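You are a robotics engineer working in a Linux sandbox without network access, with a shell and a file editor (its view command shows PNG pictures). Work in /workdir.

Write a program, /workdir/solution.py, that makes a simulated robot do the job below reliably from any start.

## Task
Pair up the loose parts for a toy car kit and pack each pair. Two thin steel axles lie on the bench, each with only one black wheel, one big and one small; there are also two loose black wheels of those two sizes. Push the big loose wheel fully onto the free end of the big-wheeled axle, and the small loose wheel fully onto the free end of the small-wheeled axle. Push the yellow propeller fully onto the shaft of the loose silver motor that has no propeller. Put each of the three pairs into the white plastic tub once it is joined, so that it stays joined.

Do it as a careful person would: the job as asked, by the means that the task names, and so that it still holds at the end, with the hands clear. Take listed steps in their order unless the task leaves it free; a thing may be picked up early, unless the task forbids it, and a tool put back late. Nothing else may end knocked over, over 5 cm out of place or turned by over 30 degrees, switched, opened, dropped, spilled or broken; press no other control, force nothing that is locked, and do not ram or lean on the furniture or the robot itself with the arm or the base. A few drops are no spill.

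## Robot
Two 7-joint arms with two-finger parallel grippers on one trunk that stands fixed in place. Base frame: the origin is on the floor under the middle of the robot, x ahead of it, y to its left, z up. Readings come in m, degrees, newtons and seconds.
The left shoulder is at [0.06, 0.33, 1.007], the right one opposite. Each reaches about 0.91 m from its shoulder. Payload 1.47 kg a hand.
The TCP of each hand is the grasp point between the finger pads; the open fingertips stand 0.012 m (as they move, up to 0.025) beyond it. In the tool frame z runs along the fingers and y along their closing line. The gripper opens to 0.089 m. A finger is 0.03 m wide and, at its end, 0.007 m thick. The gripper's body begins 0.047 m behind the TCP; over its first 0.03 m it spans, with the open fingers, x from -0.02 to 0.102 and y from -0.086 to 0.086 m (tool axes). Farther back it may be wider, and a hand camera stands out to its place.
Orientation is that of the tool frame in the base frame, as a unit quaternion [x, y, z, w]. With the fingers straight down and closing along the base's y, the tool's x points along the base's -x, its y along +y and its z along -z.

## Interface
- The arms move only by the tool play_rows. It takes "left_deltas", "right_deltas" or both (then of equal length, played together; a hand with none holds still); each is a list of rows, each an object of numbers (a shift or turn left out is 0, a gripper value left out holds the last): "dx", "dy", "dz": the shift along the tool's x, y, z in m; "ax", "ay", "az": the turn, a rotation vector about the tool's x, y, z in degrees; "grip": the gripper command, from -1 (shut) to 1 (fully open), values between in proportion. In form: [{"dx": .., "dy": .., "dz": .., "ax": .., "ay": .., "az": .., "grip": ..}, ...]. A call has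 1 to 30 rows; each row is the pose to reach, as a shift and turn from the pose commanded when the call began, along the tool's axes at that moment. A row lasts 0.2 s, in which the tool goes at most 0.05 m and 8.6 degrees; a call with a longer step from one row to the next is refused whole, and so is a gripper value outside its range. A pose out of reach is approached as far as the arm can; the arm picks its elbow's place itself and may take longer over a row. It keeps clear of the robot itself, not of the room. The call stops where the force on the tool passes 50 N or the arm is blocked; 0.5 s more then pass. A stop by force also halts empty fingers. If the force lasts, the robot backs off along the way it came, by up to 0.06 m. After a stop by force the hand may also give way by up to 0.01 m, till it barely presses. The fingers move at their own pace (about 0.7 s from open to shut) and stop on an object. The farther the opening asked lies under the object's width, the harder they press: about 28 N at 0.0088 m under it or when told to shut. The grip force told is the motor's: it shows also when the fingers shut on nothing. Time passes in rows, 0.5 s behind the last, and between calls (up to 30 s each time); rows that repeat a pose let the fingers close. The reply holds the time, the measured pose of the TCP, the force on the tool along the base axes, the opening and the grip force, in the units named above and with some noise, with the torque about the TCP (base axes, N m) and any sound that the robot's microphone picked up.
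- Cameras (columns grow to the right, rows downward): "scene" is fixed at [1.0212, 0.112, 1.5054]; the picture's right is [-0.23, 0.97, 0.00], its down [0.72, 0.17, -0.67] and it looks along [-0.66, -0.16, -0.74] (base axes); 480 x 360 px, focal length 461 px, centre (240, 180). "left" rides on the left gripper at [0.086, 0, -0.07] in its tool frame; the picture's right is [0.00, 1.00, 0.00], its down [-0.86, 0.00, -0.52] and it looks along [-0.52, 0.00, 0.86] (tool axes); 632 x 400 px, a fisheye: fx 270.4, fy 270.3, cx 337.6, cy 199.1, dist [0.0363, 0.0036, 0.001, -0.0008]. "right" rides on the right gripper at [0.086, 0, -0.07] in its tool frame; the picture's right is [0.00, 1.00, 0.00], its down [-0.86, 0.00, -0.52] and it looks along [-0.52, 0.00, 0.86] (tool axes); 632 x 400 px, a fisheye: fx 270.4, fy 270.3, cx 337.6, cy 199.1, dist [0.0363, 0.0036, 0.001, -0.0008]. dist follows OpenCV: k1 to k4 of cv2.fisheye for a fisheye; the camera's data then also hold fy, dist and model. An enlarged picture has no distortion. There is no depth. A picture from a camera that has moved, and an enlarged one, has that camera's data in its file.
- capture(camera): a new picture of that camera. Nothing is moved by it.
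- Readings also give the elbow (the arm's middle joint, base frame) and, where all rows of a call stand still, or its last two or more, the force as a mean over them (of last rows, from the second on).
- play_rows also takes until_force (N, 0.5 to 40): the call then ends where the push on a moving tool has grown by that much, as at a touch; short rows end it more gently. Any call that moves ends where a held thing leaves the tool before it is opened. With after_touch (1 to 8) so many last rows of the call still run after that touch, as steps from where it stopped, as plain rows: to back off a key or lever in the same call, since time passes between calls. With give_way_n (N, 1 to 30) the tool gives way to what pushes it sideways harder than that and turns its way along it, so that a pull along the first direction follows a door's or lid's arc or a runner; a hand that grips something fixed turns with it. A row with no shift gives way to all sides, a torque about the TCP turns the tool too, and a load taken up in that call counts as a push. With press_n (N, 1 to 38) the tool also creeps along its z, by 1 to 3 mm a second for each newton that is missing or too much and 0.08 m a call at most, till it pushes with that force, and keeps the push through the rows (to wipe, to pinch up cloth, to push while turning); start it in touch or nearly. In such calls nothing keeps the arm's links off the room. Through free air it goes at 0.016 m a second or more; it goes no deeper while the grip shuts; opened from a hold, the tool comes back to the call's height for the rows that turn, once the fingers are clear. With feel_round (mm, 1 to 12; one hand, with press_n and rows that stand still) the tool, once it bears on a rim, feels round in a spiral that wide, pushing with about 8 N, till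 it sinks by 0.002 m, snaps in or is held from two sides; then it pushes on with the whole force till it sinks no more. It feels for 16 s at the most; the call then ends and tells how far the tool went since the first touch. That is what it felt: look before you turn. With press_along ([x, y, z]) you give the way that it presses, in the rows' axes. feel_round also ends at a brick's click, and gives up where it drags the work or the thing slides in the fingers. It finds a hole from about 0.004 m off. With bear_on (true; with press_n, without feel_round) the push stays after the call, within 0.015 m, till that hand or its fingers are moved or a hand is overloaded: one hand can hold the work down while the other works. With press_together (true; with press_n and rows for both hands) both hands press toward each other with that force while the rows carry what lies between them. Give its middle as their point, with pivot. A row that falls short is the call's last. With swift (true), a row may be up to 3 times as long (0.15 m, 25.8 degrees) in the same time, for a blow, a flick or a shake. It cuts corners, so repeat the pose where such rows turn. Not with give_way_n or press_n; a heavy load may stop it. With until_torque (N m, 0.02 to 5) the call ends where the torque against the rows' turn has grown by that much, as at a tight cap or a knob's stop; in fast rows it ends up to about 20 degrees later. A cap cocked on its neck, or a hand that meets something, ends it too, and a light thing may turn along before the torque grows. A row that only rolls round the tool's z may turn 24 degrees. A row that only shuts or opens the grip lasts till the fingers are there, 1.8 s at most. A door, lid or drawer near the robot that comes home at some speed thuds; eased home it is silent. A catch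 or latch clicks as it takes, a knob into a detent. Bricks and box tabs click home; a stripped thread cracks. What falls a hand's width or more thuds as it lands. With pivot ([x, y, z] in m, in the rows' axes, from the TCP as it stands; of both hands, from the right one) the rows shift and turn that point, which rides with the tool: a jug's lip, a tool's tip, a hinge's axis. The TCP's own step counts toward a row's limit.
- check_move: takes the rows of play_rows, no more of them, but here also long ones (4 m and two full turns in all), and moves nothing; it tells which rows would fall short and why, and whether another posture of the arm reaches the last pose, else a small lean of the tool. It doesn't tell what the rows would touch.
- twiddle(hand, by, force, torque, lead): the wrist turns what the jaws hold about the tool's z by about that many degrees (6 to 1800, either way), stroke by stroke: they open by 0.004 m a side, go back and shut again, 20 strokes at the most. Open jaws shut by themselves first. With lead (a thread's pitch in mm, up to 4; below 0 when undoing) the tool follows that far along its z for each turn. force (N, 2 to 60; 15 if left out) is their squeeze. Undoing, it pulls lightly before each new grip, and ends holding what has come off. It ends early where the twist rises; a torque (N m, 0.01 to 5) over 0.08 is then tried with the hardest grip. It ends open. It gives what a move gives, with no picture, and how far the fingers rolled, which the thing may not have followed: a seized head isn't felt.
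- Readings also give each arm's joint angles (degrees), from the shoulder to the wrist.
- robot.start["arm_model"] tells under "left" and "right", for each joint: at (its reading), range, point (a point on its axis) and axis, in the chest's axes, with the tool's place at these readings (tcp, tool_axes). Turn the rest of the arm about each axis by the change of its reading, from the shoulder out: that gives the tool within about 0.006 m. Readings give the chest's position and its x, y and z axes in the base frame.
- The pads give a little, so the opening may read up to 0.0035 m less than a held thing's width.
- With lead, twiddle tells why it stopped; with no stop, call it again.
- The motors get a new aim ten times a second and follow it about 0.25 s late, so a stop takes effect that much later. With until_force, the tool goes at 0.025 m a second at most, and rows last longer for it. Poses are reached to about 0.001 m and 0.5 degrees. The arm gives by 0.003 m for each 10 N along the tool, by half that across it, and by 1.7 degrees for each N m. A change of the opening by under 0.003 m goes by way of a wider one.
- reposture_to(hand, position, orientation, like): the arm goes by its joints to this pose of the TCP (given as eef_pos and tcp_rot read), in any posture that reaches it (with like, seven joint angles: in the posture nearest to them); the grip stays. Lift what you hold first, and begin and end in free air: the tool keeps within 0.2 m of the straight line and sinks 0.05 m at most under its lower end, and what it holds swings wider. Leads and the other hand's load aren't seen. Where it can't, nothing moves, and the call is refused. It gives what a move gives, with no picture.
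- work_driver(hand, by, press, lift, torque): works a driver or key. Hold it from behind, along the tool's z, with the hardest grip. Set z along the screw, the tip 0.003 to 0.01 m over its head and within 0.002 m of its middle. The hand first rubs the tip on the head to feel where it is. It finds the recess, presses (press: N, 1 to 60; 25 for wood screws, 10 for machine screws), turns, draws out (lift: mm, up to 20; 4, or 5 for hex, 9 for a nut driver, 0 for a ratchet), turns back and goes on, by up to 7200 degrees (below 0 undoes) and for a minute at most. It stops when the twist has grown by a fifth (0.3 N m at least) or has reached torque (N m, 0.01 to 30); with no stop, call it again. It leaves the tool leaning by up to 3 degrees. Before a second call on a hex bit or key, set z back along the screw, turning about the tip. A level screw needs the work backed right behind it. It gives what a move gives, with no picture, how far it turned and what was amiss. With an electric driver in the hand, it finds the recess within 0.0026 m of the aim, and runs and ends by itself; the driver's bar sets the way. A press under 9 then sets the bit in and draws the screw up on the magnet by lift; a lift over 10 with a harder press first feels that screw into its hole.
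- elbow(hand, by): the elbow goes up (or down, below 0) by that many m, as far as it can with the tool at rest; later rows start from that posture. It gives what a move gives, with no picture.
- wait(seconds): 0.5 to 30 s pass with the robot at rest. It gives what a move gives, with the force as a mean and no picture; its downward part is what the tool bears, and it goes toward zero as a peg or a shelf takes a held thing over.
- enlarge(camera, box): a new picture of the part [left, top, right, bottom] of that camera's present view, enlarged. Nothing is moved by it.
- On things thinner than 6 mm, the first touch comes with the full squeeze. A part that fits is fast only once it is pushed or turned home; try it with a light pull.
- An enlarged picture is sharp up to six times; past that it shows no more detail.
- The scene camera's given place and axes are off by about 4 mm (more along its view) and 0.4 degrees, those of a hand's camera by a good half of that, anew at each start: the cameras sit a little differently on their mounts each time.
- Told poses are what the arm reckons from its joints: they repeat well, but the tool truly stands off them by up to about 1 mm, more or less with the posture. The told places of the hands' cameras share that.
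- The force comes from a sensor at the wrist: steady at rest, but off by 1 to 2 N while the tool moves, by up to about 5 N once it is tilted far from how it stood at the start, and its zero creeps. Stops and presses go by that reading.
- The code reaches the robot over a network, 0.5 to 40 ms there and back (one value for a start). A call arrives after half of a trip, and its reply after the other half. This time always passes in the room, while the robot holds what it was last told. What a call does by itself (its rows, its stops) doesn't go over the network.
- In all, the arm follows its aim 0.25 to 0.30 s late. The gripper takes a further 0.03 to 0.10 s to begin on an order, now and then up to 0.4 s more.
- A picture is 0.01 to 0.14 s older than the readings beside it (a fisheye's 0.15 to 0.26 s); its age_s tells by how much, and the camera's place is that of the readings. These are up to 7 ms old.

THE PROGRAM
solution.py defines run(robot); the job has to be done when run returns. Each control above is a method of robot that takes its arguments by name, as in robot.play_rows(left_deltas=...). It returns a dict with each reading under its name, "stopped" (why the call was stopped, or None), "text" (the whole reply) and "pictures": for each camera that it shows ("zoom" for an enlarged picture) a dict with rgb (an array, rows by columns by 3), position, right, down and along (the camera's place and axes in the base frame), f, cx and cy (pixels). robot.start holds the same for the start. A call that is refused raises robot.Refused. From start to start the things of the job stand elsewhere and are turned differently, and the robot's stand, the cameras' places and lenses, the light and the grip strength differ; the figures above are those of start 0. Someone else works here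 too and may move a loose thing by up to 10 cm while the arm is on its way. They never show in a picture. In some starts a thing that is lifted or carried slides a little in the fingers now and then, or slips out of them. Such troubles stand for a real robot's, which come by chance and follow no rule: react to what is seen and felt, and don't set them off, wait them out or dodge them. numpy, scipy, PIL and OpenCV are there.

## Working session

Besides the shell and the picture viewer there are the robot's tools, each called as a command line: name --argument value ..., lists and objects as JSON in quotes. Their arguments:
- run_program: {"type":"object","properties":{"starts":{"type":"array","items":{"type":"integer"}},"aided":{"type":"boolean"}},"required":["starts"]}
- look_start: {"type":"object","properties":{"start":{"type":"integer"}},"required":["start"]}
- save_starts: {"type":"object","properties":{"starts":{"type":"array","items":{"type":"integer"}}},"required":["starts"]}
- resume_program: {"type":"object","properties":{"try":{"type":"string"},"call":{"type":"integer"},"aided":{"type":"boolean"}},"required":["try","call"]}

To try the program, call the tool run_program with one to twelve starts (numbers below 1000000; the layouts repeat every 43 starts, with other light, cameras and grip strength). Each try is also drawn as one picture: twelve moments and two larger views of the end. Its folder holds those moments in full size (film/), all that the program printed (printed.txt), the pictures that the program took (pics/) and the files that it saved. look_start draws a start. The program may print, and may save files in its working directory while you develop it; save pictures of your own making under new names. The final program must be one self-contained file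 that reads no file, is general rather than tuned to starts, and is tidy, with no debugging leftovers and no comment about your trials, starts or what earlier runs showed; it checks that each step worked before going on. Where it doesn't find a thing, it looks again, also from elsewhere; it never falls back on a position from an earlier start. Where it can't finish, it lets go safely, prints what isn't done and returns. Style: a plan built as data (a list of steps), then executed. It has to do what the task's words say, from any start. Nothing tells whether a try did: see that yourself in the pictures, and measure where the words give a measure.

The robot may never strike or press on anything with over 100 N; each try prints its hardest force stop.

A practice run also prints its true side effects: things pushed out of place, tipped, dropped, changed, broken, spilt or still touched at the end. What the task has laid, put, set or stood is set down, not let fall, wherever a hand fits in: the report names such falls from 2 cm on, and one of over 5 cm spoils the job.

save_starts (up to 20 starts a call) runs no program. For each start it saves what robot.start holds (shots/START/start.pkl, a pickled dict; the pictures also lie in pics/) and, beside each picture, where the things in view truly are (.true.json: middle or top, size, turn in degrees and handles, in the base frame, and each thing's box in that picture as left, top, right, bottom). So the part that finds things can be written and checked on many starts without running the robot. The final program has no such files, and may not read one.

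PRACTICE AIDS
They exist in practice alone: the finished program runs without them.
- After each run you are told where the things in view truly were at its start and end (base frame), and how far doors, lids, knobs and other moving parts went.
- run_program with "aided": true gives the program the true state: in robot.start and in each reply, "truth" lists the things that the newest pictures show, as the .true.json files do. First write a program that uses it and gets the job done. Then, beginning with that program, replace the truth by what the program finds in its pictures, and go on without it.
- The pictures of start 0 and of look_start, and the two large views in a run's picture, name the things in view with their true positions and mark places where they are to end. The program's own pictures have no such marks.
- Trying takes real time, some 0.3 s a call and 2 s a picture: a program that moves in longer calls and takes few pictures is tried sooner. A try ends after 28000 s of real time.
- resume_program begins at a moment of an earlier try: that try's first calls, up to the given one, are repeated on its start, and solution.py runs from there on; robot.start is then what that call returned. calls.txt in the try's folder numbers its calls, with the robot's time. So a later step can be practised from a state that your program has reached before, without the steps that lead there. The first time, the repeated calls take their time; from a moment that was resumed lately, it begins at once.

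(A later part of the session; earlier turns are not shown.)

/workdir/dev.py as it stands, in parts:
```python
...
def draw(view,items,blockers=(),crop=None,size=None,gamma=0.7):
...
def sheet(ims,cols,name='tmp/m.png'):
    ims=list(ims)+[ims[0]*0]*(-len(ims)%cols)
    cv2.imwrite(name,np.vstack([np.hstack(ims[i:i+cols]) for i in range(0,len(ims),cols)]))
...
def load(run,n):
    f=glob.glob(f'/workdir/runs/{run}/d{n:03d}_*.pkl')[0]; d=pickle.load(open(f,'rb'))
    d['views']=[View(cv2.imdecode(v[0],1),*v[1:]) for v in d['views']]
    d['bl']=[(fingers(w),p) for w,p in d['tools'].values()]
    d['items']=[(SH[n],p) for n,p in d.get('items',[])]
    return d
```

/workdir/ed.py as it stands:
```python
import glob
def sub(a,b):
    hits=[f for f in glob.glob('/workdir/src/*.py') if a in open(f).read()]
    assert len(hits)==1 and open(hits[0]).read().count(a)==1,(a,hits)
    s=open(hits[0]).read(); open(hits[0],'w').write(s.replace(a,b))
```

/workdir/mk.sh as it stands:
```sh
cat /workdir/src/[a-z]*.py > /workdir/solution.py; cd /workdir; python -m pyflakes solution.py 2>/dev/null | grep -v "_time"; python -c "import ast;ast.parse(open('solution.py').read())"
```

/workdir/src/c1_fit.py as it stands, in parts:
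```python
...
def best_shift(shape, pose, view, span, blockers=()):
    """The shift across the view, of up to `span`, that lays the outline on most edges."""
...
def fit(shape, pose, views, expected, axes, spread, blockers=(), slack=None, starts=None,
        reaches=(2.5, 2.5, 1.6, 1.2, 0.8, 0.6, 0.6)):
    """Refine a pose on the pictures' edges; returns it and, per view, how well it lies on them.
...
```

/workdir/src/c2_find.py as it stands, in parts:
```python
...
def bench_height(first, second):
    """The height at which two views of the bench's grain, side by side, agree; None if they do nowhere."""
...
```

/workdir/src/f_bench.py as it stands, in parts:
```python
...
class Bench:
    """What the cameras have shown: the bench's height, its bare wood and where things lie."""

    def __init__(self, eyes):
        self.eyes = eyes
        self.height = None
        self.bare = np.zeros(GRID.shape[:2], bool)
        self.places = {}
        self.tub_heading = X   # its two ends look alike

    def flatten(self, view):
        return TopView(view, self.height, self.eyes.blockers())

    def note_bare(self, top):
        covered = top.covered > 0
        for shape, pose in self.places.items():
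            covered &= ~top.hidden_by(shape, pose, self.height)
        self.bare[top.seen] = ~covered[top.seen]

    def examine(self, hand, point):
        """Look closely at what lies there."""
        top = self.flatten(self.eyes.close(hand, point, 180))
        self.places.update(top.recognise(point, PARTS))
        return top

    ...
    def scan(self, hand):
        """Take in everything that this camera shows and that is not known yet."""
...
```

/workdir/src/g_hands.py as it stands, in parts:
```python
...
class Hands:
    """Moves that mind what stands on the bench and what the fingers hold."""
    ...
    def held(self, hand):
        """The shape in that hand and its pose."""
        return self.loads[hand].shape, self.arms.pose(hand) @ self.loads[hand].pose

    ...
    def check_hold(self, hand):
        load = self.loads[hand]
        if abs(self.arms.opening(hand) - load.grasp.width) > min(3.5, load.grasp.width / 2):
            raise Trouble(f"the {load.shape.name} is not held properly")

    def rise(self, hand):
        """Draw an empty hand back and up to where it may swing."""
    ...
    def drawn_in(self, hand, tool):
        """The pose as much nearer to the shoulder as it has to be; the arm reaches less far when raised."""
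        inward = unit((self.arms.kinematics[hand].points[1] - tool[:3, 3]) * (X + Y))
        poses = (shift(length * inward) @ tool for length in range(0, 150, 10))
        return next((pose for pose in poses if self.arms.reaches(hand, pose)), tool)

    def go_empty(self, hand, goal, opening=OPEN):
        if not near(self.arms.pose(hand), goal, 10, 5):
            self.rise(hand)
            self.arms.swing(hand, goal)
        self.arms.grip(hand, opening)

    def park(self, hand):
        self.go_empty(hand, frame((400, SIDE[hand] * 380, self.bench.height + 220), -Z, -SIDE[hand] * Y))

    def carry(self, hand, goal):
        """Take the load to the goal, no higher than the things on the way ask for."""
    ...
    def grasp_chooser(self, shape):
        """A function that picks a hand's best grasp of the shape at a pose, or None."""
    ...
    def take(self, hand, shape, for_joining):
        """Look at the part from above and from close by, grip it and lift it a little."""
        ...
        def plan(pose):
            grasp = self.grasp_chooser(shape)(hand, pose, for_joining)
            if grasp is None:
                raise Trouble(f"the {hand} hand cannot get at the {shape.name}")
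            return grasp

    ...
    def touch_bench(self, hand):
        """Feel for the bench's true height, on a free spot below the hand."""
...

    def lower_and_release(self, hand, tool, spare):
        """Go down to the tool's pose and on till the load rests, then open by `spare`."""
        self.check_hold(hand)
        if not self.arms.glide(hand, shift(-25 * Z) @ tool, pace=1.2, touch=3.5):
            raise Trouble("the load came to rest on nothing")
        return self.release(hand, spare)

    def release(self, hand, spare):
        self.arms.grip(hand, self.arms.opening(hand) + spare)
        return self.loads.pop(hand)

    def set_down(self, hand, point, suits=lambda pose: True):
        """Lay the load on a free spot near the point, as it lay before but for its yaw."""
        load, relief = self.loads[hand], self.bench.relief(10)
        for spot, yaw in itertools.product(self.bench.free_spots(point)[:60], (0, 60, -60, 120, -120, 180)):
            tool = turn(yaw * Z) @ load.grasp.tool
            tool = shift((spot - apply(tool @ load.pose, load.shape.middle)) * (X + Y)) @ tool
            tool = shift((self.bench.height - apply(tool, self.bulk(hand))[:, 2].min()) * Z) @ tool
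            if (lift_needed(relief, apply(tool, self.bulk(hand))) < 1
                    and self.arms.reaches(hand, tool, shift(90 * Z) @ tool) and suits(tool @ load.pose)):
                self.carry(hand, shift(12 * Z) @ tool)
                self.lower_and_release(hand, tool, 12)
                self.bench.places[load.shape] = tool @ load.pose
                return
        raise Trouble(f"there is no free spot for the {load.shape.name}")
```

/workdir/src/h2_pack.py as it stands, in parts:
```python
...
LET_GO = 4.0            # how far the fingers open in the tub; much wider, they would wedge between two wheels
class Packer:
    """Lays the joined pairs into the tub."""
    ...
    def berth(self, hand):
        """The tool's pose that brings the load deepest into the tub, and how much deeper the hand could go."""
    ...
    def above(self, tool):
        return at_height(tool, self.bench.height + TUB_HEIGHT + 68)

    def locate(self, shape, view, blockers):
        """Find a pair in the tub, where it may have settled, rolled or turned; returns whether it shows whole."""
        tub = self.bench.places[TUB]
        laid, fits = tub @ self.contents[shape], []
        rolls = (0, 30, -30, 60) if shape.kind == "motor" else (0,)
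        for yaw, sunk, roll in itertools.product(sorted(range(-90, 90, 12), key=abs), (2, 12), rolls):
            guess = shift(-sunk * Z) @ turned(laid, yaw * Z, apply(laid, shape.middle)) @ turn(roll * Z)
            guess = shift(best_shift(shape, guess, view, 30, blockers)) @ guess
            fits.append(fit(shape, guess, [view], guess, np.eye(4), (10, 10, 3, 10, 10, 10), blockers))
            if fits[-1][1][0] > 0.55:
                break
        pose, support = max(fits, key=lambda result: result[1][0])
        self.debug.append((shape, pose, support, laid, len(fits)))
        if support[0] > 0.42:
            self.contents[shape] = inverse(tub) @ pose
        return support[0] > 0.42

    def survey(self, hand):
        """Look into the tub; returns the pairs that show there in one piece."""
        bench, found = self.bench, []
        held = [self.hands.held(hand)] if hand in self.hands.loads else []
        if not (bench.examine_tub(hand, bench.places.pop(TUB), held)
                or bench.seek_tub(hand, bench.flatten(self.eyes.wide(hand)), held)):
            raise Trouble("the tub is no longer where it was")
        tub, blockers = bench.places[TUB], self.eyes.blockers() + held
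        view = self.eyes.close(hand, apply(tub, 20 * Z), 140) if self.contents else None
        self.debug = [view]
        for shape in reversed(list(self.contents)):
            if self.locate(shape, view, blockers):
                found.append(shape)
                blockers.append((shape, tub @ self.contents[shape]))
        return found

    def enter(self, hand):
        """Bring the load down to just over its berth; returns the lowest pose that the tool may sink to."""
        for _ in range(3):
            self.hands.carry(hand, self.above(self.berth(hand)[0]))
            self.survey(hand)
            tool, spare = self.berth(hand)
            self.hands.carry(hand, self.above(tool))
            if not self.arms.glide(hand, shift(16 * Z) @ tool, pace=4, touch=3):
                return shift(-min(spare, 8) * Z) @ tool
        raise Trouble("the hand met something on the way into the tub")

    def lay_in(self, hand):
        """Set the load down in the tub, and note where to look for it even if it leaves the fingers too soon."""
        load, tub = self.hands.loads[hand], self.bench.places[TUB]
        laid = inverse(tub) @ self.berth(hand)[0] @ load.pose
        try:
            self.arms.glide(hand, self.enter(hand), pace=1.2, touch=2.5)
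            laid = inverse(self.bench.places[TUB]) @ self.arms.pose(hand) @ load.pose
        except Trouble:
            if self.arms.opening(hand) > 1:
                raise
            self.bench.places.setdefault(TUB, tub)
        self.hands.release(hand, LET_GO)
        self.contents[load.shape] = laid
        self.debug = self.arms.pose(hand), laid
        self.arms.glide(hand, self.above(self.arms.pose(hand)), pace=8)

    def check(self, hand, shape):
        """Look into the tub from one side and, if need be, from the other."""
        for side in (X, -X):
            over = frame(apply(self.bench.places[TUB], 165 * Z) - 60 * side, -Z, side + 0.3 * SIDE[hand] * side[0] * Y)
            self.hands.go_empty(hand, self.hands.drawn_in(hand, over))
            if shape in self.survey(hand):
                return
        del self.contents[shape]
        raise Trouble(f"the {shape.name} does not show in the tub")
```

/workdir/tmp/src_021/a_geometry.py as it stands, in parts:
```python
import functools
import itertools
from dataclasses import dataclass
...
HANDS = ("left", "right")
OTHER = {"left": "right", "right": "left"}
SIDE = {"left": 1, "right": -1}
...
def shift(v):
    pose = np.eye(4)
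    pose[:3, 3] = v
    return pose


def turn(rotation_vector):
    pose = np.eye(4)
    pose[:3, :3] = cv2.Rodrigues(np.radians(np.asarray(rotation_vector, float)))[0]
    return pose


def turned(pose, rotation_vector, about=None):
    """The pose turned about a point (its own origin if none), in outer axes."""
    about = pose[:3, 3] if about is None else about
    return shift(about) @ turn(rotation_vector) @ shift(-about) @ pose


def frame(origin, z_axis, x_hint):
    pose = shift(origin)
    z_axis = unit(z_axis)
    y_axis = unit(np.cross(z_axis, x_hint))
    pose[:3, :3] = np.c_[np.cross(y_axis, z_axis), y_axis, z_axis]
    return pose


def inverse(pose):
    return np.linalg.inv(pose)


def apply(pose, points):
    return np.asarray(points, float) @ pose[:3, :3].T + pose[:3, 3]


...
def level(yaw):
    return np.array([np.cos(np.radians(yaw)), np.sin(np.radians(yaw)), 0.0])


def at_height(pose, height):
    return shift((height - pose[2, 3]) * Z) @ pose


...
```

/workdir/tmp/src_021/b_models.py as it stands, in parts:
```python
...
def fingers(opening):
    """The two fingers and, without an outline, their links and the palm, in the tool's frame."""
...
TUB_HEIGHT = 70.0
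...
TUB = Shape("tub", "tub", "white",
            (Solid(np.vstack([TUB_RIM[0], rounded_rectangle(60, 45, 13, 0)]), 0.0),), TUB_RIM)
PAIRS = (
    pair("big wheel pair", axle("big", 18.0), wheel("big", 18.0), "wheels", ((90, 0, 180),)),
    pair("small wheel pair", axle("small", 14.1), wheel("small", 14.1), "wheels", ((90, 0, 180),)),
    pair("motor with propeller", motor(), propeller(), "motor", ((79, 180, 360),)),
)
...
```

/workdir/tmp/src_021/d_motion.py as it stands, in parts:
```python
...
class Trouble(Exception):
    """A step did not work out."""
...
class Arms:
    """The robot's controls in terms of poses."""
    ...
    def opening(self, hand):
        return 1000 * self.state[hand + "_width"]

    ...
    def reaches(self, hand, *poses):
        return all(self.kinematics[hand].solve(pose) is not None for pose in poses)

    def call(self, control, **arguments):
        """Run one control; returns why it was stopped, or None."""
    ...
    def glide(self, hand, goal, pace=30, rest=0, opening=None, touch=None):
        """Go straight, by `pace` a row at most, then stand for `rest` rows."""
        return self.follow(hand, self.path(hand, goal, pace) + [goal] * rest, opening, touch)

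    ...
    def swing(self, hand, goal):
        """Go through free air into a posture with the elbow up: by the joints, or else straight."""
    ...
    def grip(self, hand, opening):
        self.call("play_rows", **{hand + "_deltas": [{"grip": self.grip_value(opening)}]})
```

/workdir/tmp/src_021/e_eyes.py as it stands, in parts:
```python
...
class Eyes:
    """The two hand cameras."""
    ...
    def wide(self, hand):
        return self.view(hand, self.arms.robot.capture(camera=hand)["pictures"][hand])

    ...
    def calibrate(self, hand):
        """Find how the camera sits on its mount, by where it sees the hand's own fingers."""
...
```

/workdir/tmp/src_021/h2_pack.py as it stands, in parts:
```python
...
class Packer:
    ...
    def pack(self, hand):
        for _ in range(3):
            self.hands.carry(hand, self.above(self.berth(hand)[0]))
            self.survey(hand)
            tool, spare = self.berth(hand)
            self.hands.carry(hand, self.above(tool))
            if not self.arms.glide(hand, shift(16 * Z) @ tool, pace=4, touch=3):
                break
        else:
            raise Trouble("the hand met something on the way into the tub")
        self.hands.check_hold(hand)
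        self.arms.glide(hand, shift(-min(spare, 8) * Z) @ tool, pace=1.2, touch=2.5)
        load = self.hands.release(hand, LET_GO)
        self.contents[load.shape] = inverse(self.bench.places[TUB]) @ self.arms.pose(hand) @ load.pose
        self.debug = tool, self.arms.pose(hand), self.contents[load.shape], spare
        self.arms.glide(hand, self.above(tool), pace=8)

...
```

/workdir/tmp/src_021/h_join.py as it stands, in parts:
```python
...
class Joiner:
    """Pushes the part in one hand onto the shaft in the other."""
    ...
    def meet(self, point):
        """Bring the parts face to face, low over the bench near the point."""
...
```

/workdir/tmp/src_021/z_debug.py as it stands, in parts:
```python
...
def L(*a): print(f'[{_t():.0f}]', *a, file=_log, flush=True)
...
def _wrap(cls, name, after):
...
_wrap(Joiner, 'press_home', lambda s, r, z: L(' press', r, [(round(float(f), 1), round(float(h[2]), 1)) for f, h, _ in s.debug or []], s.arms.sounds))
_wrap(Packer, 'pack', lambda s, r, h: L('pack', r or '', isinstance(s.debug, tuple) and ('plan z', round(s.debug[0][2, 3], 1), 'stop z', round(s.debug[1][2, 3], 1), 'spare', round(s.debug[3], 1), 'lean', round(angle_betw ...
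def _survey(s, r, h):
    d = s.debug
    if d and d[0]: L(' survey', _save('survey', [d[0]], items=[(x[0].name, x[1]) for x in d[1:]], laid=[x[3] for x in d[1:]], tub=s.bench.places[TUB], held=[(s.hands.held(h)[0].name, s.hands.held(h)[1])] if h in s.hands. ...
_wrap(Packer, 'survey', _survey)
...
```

```bash
cd /workdir && cat > e2.py <<'E'
from ed import sub
sub("for shape in reversed(list(self.contents)):","for shape in self.contents:")
s=open('src/h2_pack.py').read()
s=s[:s.index('    def enter(self, hand):')]+'''    def lay_in(self, hand):
        """Lower the load into its berth. After an early touch look again; at last, anywhere well inside will do."""
        for last_try in (False, False, True):
            self.hands.carry(hand, self.above(self.berth(hand)[0]))
            self.survey(hand)
            tool, spare = self.berth(hand)
            self.hands.carry(hand, self.above(tool))
            early = self.arms.glide(hand, shift(16 * Z) @ tool, pace=4, touch=3)
            if not early:
                self.arms.glide(hand, shift(-min(spare, 8) * Z) @ tool, pace=1.2, touch=2.5)
            shape, pose = self.hands.held(hand)
            laid = inverse(self.bench.places[TUB]) @ pose
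            if not early or last_try and apply(laid, shape.middle)[2] < TUB_HEIGHT - 12:
                self.hands.release(hand, LET_GO)
                self.contents[shape] = laid
                self.debug = tool, self.arms.pose(hand), laid, spare
                self.arms.glide(hand, self.above(tool), pace=8)
                return
        raise Trouble("the hand met something on the way into the tub")

    def holds(self, hand, shape):
        """Whether the pair shows in the tub, from one side or from the other."""
        self.contents.setdefault(shape, shift(25 * Z) @ turn(90 * Y) @ shift(-shape.middle))
        for bearing in (0, 195):
            side = level(SIDE[hand] * bearing)
            over = frame(apply(self.bench.places[TUB], 165 * Z) - 60 * side, -Z, side)
            self.hands.go_empty(hand, self.hands.drawn_in(hand, over))
            if shape in self.survey(hand):
                return True
        del self.contents[shape]
        return False


'''
open('src/h2_pack.py','w').write(s)
sub("_wrap(Packer, 'pack',","_wrap(Packer, 'lay_in',")
sub("f'| {x[2]} {apply(inverse(s.bench","f'| {x[2]} n{x[4]} {apply(inverse(s.bench")
E
python e2.py
cat > t7.py <<'E'
from dev import *
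class B: pass
ims=[]
for f in sorted(glob.glob(f'runs/{sys.argv[1]}/d*_survey.pkl')):
    run,n=f.split('/')[1],int(f.split('/')[2][1:4]); d=load(run,n)
    if d['held']: continue
    p=Packer.__new__(Packer); p.bench=B(); p.bench.places={TUB:d['tub']}
    p.contents={s:inverse(d['tub'])@l for (s,_),l in zip(d['items'],d['laid'])}
    k=len(p.contents)
    if k<3 and len(sys.argv)>2: s=PAIRS[k].whole; p.contents[s]=shift(25 * Z) @ turn(90 * Y) @ shift(-s.middle)
    p.debug=[]; bl=list(d['bl']); t=time.time()
    for s in p.contents:
        if p.locate(s,d['views'][0],bl): bl.append((s,d['tub']@p.contents[s]))
    print(run,n,k,[(round(float(x[2][0]),2),x[4]) for x in p.debug],round(time.time()-t,1),flush=True)
    if k==3: ims.append(draw(d['views'][0],[(x[0],x[1]) for x in p.debug[2:]],d['bl'],size=330,gamma=.6))
sheet(ims,4)
E
timeout 550 python t7.py '021_start*' neg
```

```text
021_start15 17 1 [(0.62, 3), (0.45, 30)] 3.0
021_start15 27 2 [(0.82, 1), (0.52, 30), (0.28, 120)] 15.9
021_start15 39 3 [(0.55, 1), (0.4, 30), (0.57, 5)] 3.9
021_start16 16 1 [(0.74, 1), (0.39, 30)] 2.9
021_start16 26 2 [(0.68, 1), (0.74, 1), (0.25, 120)] 14.1
021_start16 37 3 [(0.65, 1), (0.59, 1), (0.59, 6)] 1.2
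021_start17 16 1 [(0.82, 1), (0.55, 3)] 0.3
021_start17 26 2 [(0.59, 1), (0.63, 1), (0.27, 120)] 13.6
021_start17 38 3 [(0.74, 3), (0.6, 3), (0.61, 5)] 1.3
021_start19 15 1 [(0.57, 1), (0.42, 30)] 3.1
021_start19 25 2 [(0.88, 1), (0.71, 2), (0.37, 120)] 16.1
021_start19 37 3 [(0.44, 30), (0.58, 1), (0.58, 5)] 3.9
021_start3 15 1 [(0.55, 1), (0.55, 30)] 2.9
021_start3 25 2 [(0.84, 1), (0.61, 1), (0.34, 120)] 14.1
021_start3 36 3 [(0.62, 3), (0.49, 30), (0.59, 5)] 3.8
```

```bash
cd /workdir && cat > e3.py <<'E'
from ed import sub
s=open('src/h2_pack.py').read()
a=s.index('    def locate('); b=s.index('    def survey(')
s=s[:a]+'''    def locate(self, shape, view, blockers):
        """Find a pair near where it was laid, as it may have settled and rolled; returns whether it shows whole."""
        tub = self.bench.places[TUB]
        laid, fits = tub @ self.contents[shape], []
        rolls = (0, 25, -25, 50, -50) if shape.kind == "motor" else (0,)
        for yaw, sunk, roll in itertools.product((0, 10, -10), (0, 10), rolls):
            expected = shift(-sunk * Z) @ turned(laid, yaw * Z, apply(laid, shape.middle)) @ turn(roll * Z)
            guess = shift(best_shift(shape, expected, view, 18, blockers)) @ expected
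            fits.append(fit(shape, guess, [view], expected, np.eye(4), (10, 10, 3, 10, 10, 10), blockers))
            if fits[-1][1][0] > 0.65:
                break
        pose, support = max(fits, key=lambda result: result[1][0])
        self.debug.append((shape, pose, support, laid, len(fits)))
        if support[0] > 0.45:
            self.contents[shape] = inverse(tub) @ pose
        return support[0] > 0.45

'''+s[b:]
s=s[:s.index('    def holds(')]+'''    def check(self, hand, shape):
        """See that the pair lies in the tub in one piece, from one side or else from the other."""
        for bearing in (0, 195):
            side = level(SIDE[hand] * bearing)
            over = frame(apply(self.bench.places[TUB], 165 * Z) - 60 * side, -Z, side)
            self.hands.go_empty(hand, self.hands.drawn_in(hand, over))
            if shape in self.survey(hand):
                return
        raise Trouble(f"the {shape.name} does not show in the tub")


'''
open('src/h2_pack.py','w').write(s)
sub('''        for last_try in (False, False, True):
''','''        self.contents.pop(self.hands.loads[hand].shape, None)
        for last_try in (False, False, True):
''')
sub('''            shape, pose = self.hands.held(hand)
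            laid = inverse''','''            self.hands.check_hold(hand)
            shape, pose = self.hands.held(hand)
            laid = inverse''')
E
python e3.py; timeout 550 python t7.py '0[12][19]_start*'
```

```text
019_start11 18 1 [(0.81, 1)] 0.1
019_start11 29 2 [(0.75, 1), (0.75, 1)] 0.1
019_start11 54 3 [(0.52, 6), (0.68, 2), (0.4, 30)] 3.5
019_start12 22 1 [(0.84, 1)] 0.1
019_start12 32 2 [(0.83, 1), (0.78, 1)] 0.1
019_start12 43 3 [(0.79, 1), (0.45, 6), (0.47, 30)] 2.8
019_start13 16 1 [(0.77, 1)] 0.1
019_start13 26 2 [(0.77, 1), (0.8, 1)] 0.1
019_start13 37 3 [(0.63, 6), (0.6, 6), (0.55, 30)] 3.4
019_start14 17 1 [(0.7, 1)] 0.1
019_start14 48 2 [(0.74, 1), (0.72, 1)] 0.1
019_start14 61 3 [(0.82, 1), (0.58, 6), (0.59, 30)] 2.9
019_start15 16 1 [(0.85, 1)] 0.1
019_start15 41 2 [(0.86, 1), (0.7, 1)] 0.1
019_start3 15 1 [(0.85, 1)] 0.1
019_start3 25 2 [(0.85, 1), (0.78, 1)] 0.1
019_start3 36 3 [(0.23, 6), (0.55, 6), (0.44, 30)] 3.2
019_start5 57 1 [(0.83, 1)] 0.1
019_start5 68 2 [(0.83, 1), (0.68, 1)] 0.1
019_start5 79 3 [(0.79, 1), (0.58, 6), (0.36, 30)] 3.3
019_start7 17 1 [(0.71, 1)] 0.1
019_start7 27 2 [(0.72, 1), (0.75, 1)] 0.1
019_start7 38 3 [(0.62, 6), (0.6, 6), (0.63, 30)] 3.3
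021_start15 17 1 [(0.84, 1)] 0.1
021_start15 27 2 [(0.82, 1), (0.72, 1)] 0.1
021_start15 39 3 [(0.74, 1), (0.61, 6), (0.64, 30)] 3.4
021_start16 16 1 [(0.77, 1)] 0.1
021_start16 26 2 [(0.75, 1), (0.74, 1)] 0.1
021_start16 37 3 [(0.52, 6), (0.62, 6), (0.65, 30)] 3.4
021_start17 16 1 [(0.83, 1)] 0.1
021_start17 26 2 [(0.82, 1), (0.8, 1)] 0.1
021_start17 38 3 [(0.62, 6), (0.68, 1), (0.59, 30)] 3.1
021_start19 15 1 [(0.9, 1)] 0.1
021_start19 25 2 [(0.88, 1), (0.82, 1)] 0.1
021_start19 37 3 [(0.67, 1), (0.56, 6), (0.64, 30)] 3.3
021_start3 15 1 [(0.84, 1)] 0.1
021_start3 25 2 [(0.84, 1), (0.77, 1)] 0.1
021_start3 36 3 [(0.62, 6), (0.67, 1), (0.6, 30)] 3.3
```

View /workdir/tmp/m.png

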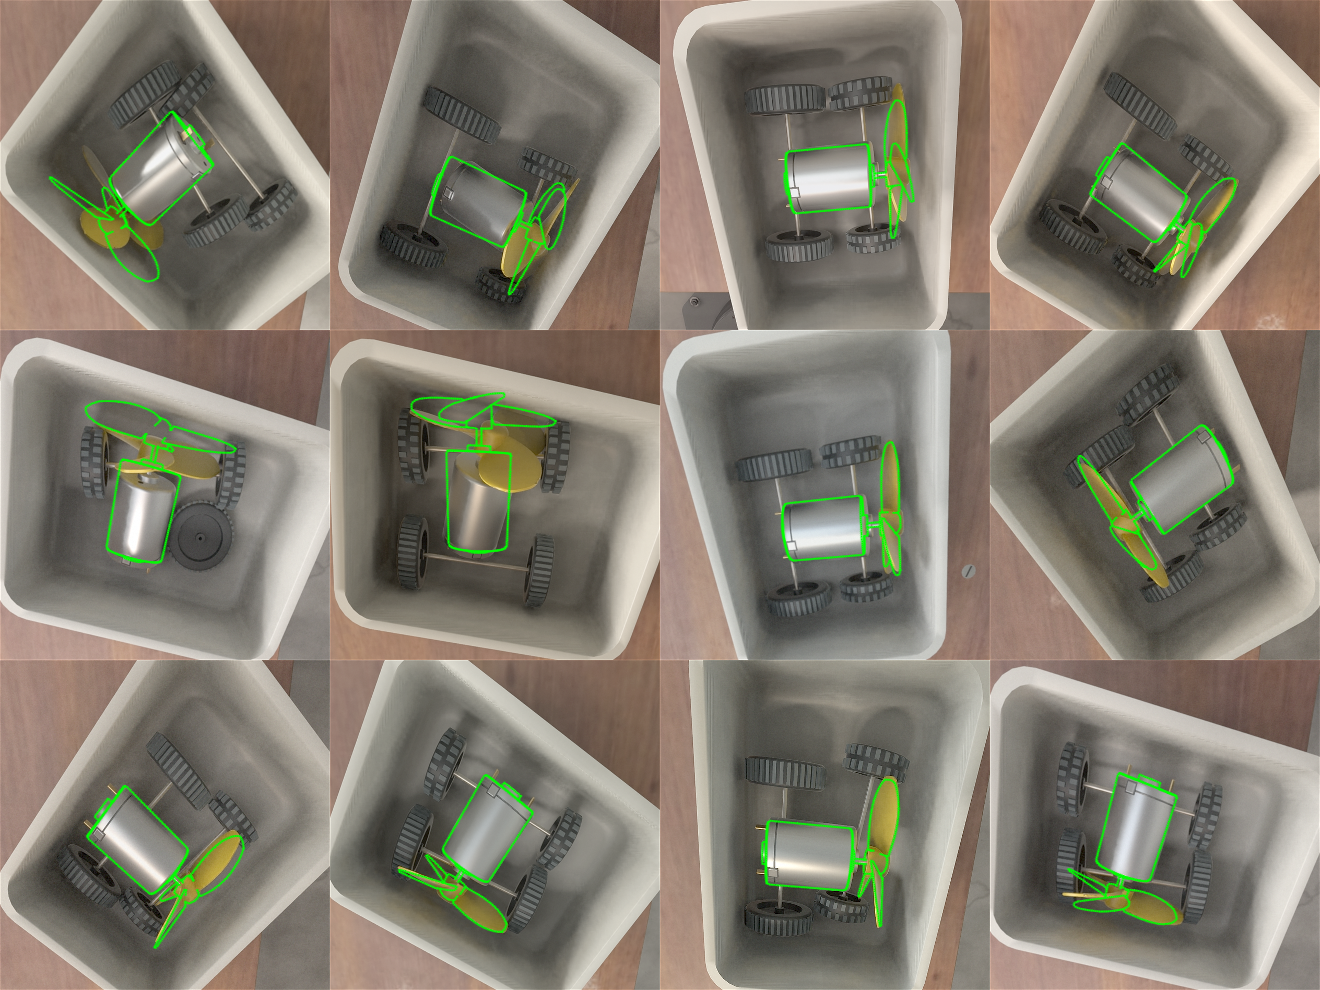

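```bash
cd /workdir && cat > e4.py <<'E'
from ed import sub
sub('''        for yaw, sunk, roll in itertools.product((0, 10, -10), (0, 10), rolls):
            expected = shift(-sunk * Z) @ turned(laid, yaw * Z, apply(laid, shape.middle)) @ turn(roll * Z)
''','''        across = np.cross(Z, laid[:3, 2])
        for lean, sunk, roll in itertools.product((0 * Z, 10 * Z, -10 * Z, 28 * across, -28 * across), (0, 10), rolls):
            expected = shift(-sunk * Z) @ turned(laid, lean, apply(laid, shape.middle)) @ turn(roll * Z)
''')
sub('''    """A step did not work out."""
''','''    """A step did not work out."""


class Impasse(Trouble):
    """A trouble that trying again will not cure."""
''')
sub("_wrap(Hands, 'set_down',","_wrap(Hands, 'touch_bench', lambda s, r, h: L('bench', r or '', s.bench.height, s.arms.pose(h)[:3, 3]))\n_wrap(Hands, 'set_down',")
E
python e4.py
cat > src/i_job.py <<'E'
# ------------------------------------------------------------------- the job

# Where a hand looks from: ahead, out to its own side, and the camera's bearing from the fingers.
STATIONS = ((500, 170, 195), (500, 310, 195), (440, 190, 195), (440, 330, 195))
LOOKOUTS = ((540, 170, 195), (540, 200, 0), (620, 100, 195), (560, 380, 195), (430, 120, 300),
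            (480, 40, 240), (640, 280, 330), (500, 480, 270), (600, 20, 20))
ATTEMPTS = 12


class Job:
    """The steps of the plan. The holder has the shaft and packs; the other hand pushes."""

    def __init__(self, robot):
        self.arms = Arms(robot)
        self.eyes = Eyes(self.arms)
        self.bench = Bench(self.eyes)
        self.hands = Hands(self.arms, self.eyes, self.bench)
        self.packer = Packer(self.hands)
        self.holder = "right"
        self.middle = 580 * X    # of the work, between the arms

    def lookout(self, hand, place, height):
        ahead, out, bearing = place
        return self.hands.drawn_in(hand, frame((ahead, SIDE[hand] * out, height), -Z, level(SIDE[hand] * bearing)))

    def gauge_bench(self, hand):
        """Find the bench's height: roughly from pictures taken side by side, then by touch."""
        self.hands.rise(hand)
        views = []
        for place in STATIONS:
            self.arms.swing(hand, self.lookout(hand, place, self.arms.start_pose[hand][2, 3]))
            self.arms.call("wait", seconds=0.6)
            views.append(self.eyes.wide(hand))
            if len(views) > 1 and self.bench.gauge(*views[-2:]):
                self.hands.touch_bench(hand)
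                return
        raise Impasse("the bench cannot be made out")

    def shares(self, pair):
        """What each hand has to take, in order."""
        places = self.bench.places
        if pair.whole in places and not (pair.hub in places and pair.shaft in places):
            return [(self.holder, pair.whole)]
        return [(OTHER[self.holder], pair.hub), (self.holder, pair.shaft)]

    def missing(self, pair):
        return [s.name for s in (TUB, *dict(self.shares(pair)).values()) if s not in self.bench.places]

    def find(self, pair):
        """Look over the bench, from one lookout after another, till the tub and the pair's parts are known."""
        for place in LOOKOUTS:
            if not self.missing(pair) and len(self.eyes.mount_error) == len(HANDS):
                break
            for hand in HANDS:
                lookout = self.lookout(hand, place, self.bench.height + 260)
                if hand not in self.eyes.mount_error:
                    self.hands.go_empty(hand, lookout, 52)
                    self.eyes.calibrate(hand)
                self.hands.go_empty(hand, lookout)
                self.bench.scan(hand)
                self.hands.park(hand)
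        if self.missing(pair):
            raise Impasse("not found: " + ", ".join(self.missing(pair)))
        self.holder = "left" if self.bench.places[TUB][1, 3] > 0 else "right"

    def bring_near(self, pair):
        """Lay anew whatever the hand that needs it cannot take as it lies."""
        for taker, shape in self.shares(pair):
            choose, pose = self.hands.grasp_chooser(shape), self.bench.places[shape]
            if choose(taker, pose, True, dearest=300):
                continue
            giver = next((hand for dearest in (24, 60, 300, np.inf) for hand in (taker, OTHER[taker])
                          if choose(hand, pose, False, dearest)), None)
            if giver is None:
                raise Impasse(f"the {shape.name} is out of reach")
            self.hands.take(giver, shape, for_joining=False)
            self.hands.set_down(giver, self.middle, lambda new: choose(taker, new, True, dearest=16))
            self.hands.park(giver)

    def pick_up(self, pair):
        for hand, shape in self.shares(pair):
            self.hands.take(hand, shape, for_joining=True)
            if hand != self.holder:
                aside = self.middle + (-40, SIDE[hand] * 390, self.bench.height + 70)
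                self.hands.carry(hand, frame(aside, -Z, X))

    def join(self, pair):
        if self.hands.loads[self.holder].shape is not pair.whole:
            joiner = Joiner(self.hands, pair, self.holder)
            joiner.meet(self.middle)
            joiner.join()
            self.hands.park(joiner.pusher)

    def pack(self, pair):
        self.packer.lay_in(self.holder)
        self.packer.check(self.holder, pair.whole)
        self.hands.park(self.holder)

    def clear_away(self):
        """Put down what is still held, move the hands aside and forget where things lay."""
        for hand in (OTHER[self.holder], self.holder):
            self.hands.let_go(hand, self.middle + (hand != self.holder) * SIDE[hand] * 330 * Y)
            self.hands.park(hand)
        self.bench.places.clear()


@dataclass
class Stage:
    goal: str
    steps: tuple
    subject: object   # what the steps are done with


PLAN = [
    Stage("gauge the bench", (Job.gauge_bench,), "left"),
    *(Stage(f"join and pack the {pair.whole.name}", (Job.find, Job.bring_near, Job.pick_up, Job.join, Job.pack), pair)
      for pair in PAIRS),
]
E
```

```text
(no output)
```

```bash
cd /workdir && cat > e5.py <<'E'
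from ed import sub
sub("import functools\n","import contextlib\nimport functools\n")
sub("        self.height = None\n","        self.height = height   # a guess till it is gauged\n")
sub("""    def __init__(self, eyes):
        self.eyes = eyes
""","""    def __init__(self, eyes, height):
        self.eyes = eyes
""")
sub('''    def examine(self, hand, point):
''','''    def gauge(self, first, second):
        """Take the rough height and the bare wood from two views; returns whether they show the bench."""
        height = bench_height(first, second)
        if height is not None:
            self.height = height
            for view in (first, second):
                self.note_bare(self.flatten(view))
        return height is not None

    def examine(self, hand, point):
''')
sub('''        raise Trouble(f"there is no free spot for the {load.shape.name}")
''','''        raise Trouble(f"there is no free spot for the {load.shape.name}")

    def let_go(self, hand, point):
        """Put down whatever is still in the hand: near the point, else near the hand, else right below it."""
        for lay in (lambda: self.set_down(hand, point),
                    lambda: self.set_down(hand, self.arms.pose(hand)[:3, 3]),
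                    lambda: self.lower_and_release(hand, at_height(self.arms.pose(hand), self.bench.height))):
            if hand in self.loads and self.arms.opening(hand) > 1:
                self.loads[hand].grasp.width = self.arms.opening(hand)
                with contextlib.suppress(Trouble):
                    lay()
        if hand in self.loads:
            self.release(hand)
''')
sub('''    def lower_and_release(self, hand, tool, spare):
        """Go down to the tool's pose and on till the load rests, then open by `spare`."""
''','''    def lower_and_release(self, hand, tool):
        """Go down to the tool's pose and on till the load rests, then open."""
''')
sub('''        return self.release(hand, spare)

    def release(self, hand, spare):
        self.arms.grip(hand, self.arms.opening(hand) + spare)
        return self.loads.pop(hand)
''','''        self.release(hand)

    def release(self, hand, spare=12):
        self.arms.grip(hand, self.arms.opening(hand) + spare)
        del self.loads[hand]
''')
sub("self.lower_and_release(hand, tool, 12)","self.lower_and_release(hand, tool)")
sub("        self.bench = Bench(self.eyes)\n","        self.bench = Bench(self.eyes, min(self.arms.pose(hand)[2, 3] for hand in HANDS) - LOOK_HEIGHT)\n")
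sub("ATTEMPTS = 12\n","LOOK_HEIGHT = 260.0\nATTEMPTS = 12\n")
sub('''    def lookout(self, hand, place, height):
        ahead, out, bearing = place
        return self.hands.drawn_in(hand, frame((ahead, SIDE[hand] * out, height), -Z, level(SIDE[hand] * bearing)))
''','''    def lookout(self, hand, place):
        ahead, out, bearing = place
        point = (ahead, SIDE[hand] * out, self.bench.height + LOOK_HEIGHT)
        return self.hands.drawn_in(hand, frame(point, -Z, level(SIDE[hand] * bearing)))
''')
sub('''        self.hands.rise(hand)
        views = []
''','''        views = []
''')
sub("self.lookout(hand, place, self.arms.start_pose[hand][2, 3])","self.lookout(hand, place)")
sub("self.lookout(hand, place, self.bench.height + 260)","self.lookout(hand, place)")
s=open('src/i_job.py').read()
s=s[:s.index('@dataclass')]+'''@dataclass
class Stage:
    goal: str
    steps: tuple
    subject: object       # what the steps are done with
    vital: bool = False   # for all later stages


PAIR_STEPS = (Job.find, Job.bring_near, Job.pick_up, Job.join, Job.pack)
PLAN = [
    Stage("gauge the bench", (Job.gauge_bench,), "left", vital=True),
    *(Stage(f"join and pack the {pair.whole.name}", PAIR_STEPS, pair) for pair in PAIRS),
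]


def carry_out(job, stage):
    """Do a stage's steps, from the first again after a trouble; returns whether they got done."""
    for _ in range(ATTEMPTS):
        try:
            for step in stage.steps:
                step(job, stage.subject)
            return True
        except Trouble as trouble:
            print(f"{stage.goal}: {trouble}")
            job.clear_away()
            if isinstance(trouble, Impasse):
                break
    return False


def run(robot):
    job, left_to_do = Job(robot), list(PLAN)
    for stage in PLAN:
        if carry_out(job, stage):
            left_to_do.remove(stage)
        elif stage.vital:
            break
    for stage in left_to_do:
        print(f"NOT DONE: {stage.goal}")
    if not left_to_do:
        print("All three pairs are joined and lie in the tub.")


'''
open('src/i_job.py','w').write(s)
E
python e5.py; sh mk.sh; cat > t8.py <<'E'
from dev import *
class R: pass
r=R(); r.start=pickle.load(open('shots/0/start.pkl','rb'))
a=Arms(r); h=Hands(a,None,None)
for z in (1040,1100,1170):
  for hand in HANDS:
    out=[]
    for ahead,o,b in STATIONS+LOOKOUTS:
        p=frame((ahead,SIDE[hand]*o,z),-Z,level(SIDE[hand]*b)); q=h.drawn_in(hand,p)
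        out.append(int(np.linalg.norm(q[:3,3]-p[:3,3])) if a.reaches(hand,q) else None)
    print(z,hand,out)
E
python t8.py
```

```text
1040 left [0, 0, 0, 0, 0, 0, 0, 70, 0, 0, 0, 0, 0]
1040 right [0, 0, 0, 0, 0, 0, 0, 70, 0, 0, 0, 0, 0]
1100 left [0, 0, 0, 0, 0, 0, 0, 80, 0, 0, 0, 0, 0]
1100 right [0, 0, 0, 0, 0, 0, 0, 79, 0, 0, 0, 0, 0]
1170 left [0, 0, 0, 0, 0, 0, 29, 90, 0, 0, 9, 0, 49]
1170 right [0, 0, 0, 0, 0, 0, 29, 90, 0, 0, 10, 0, 50]
```

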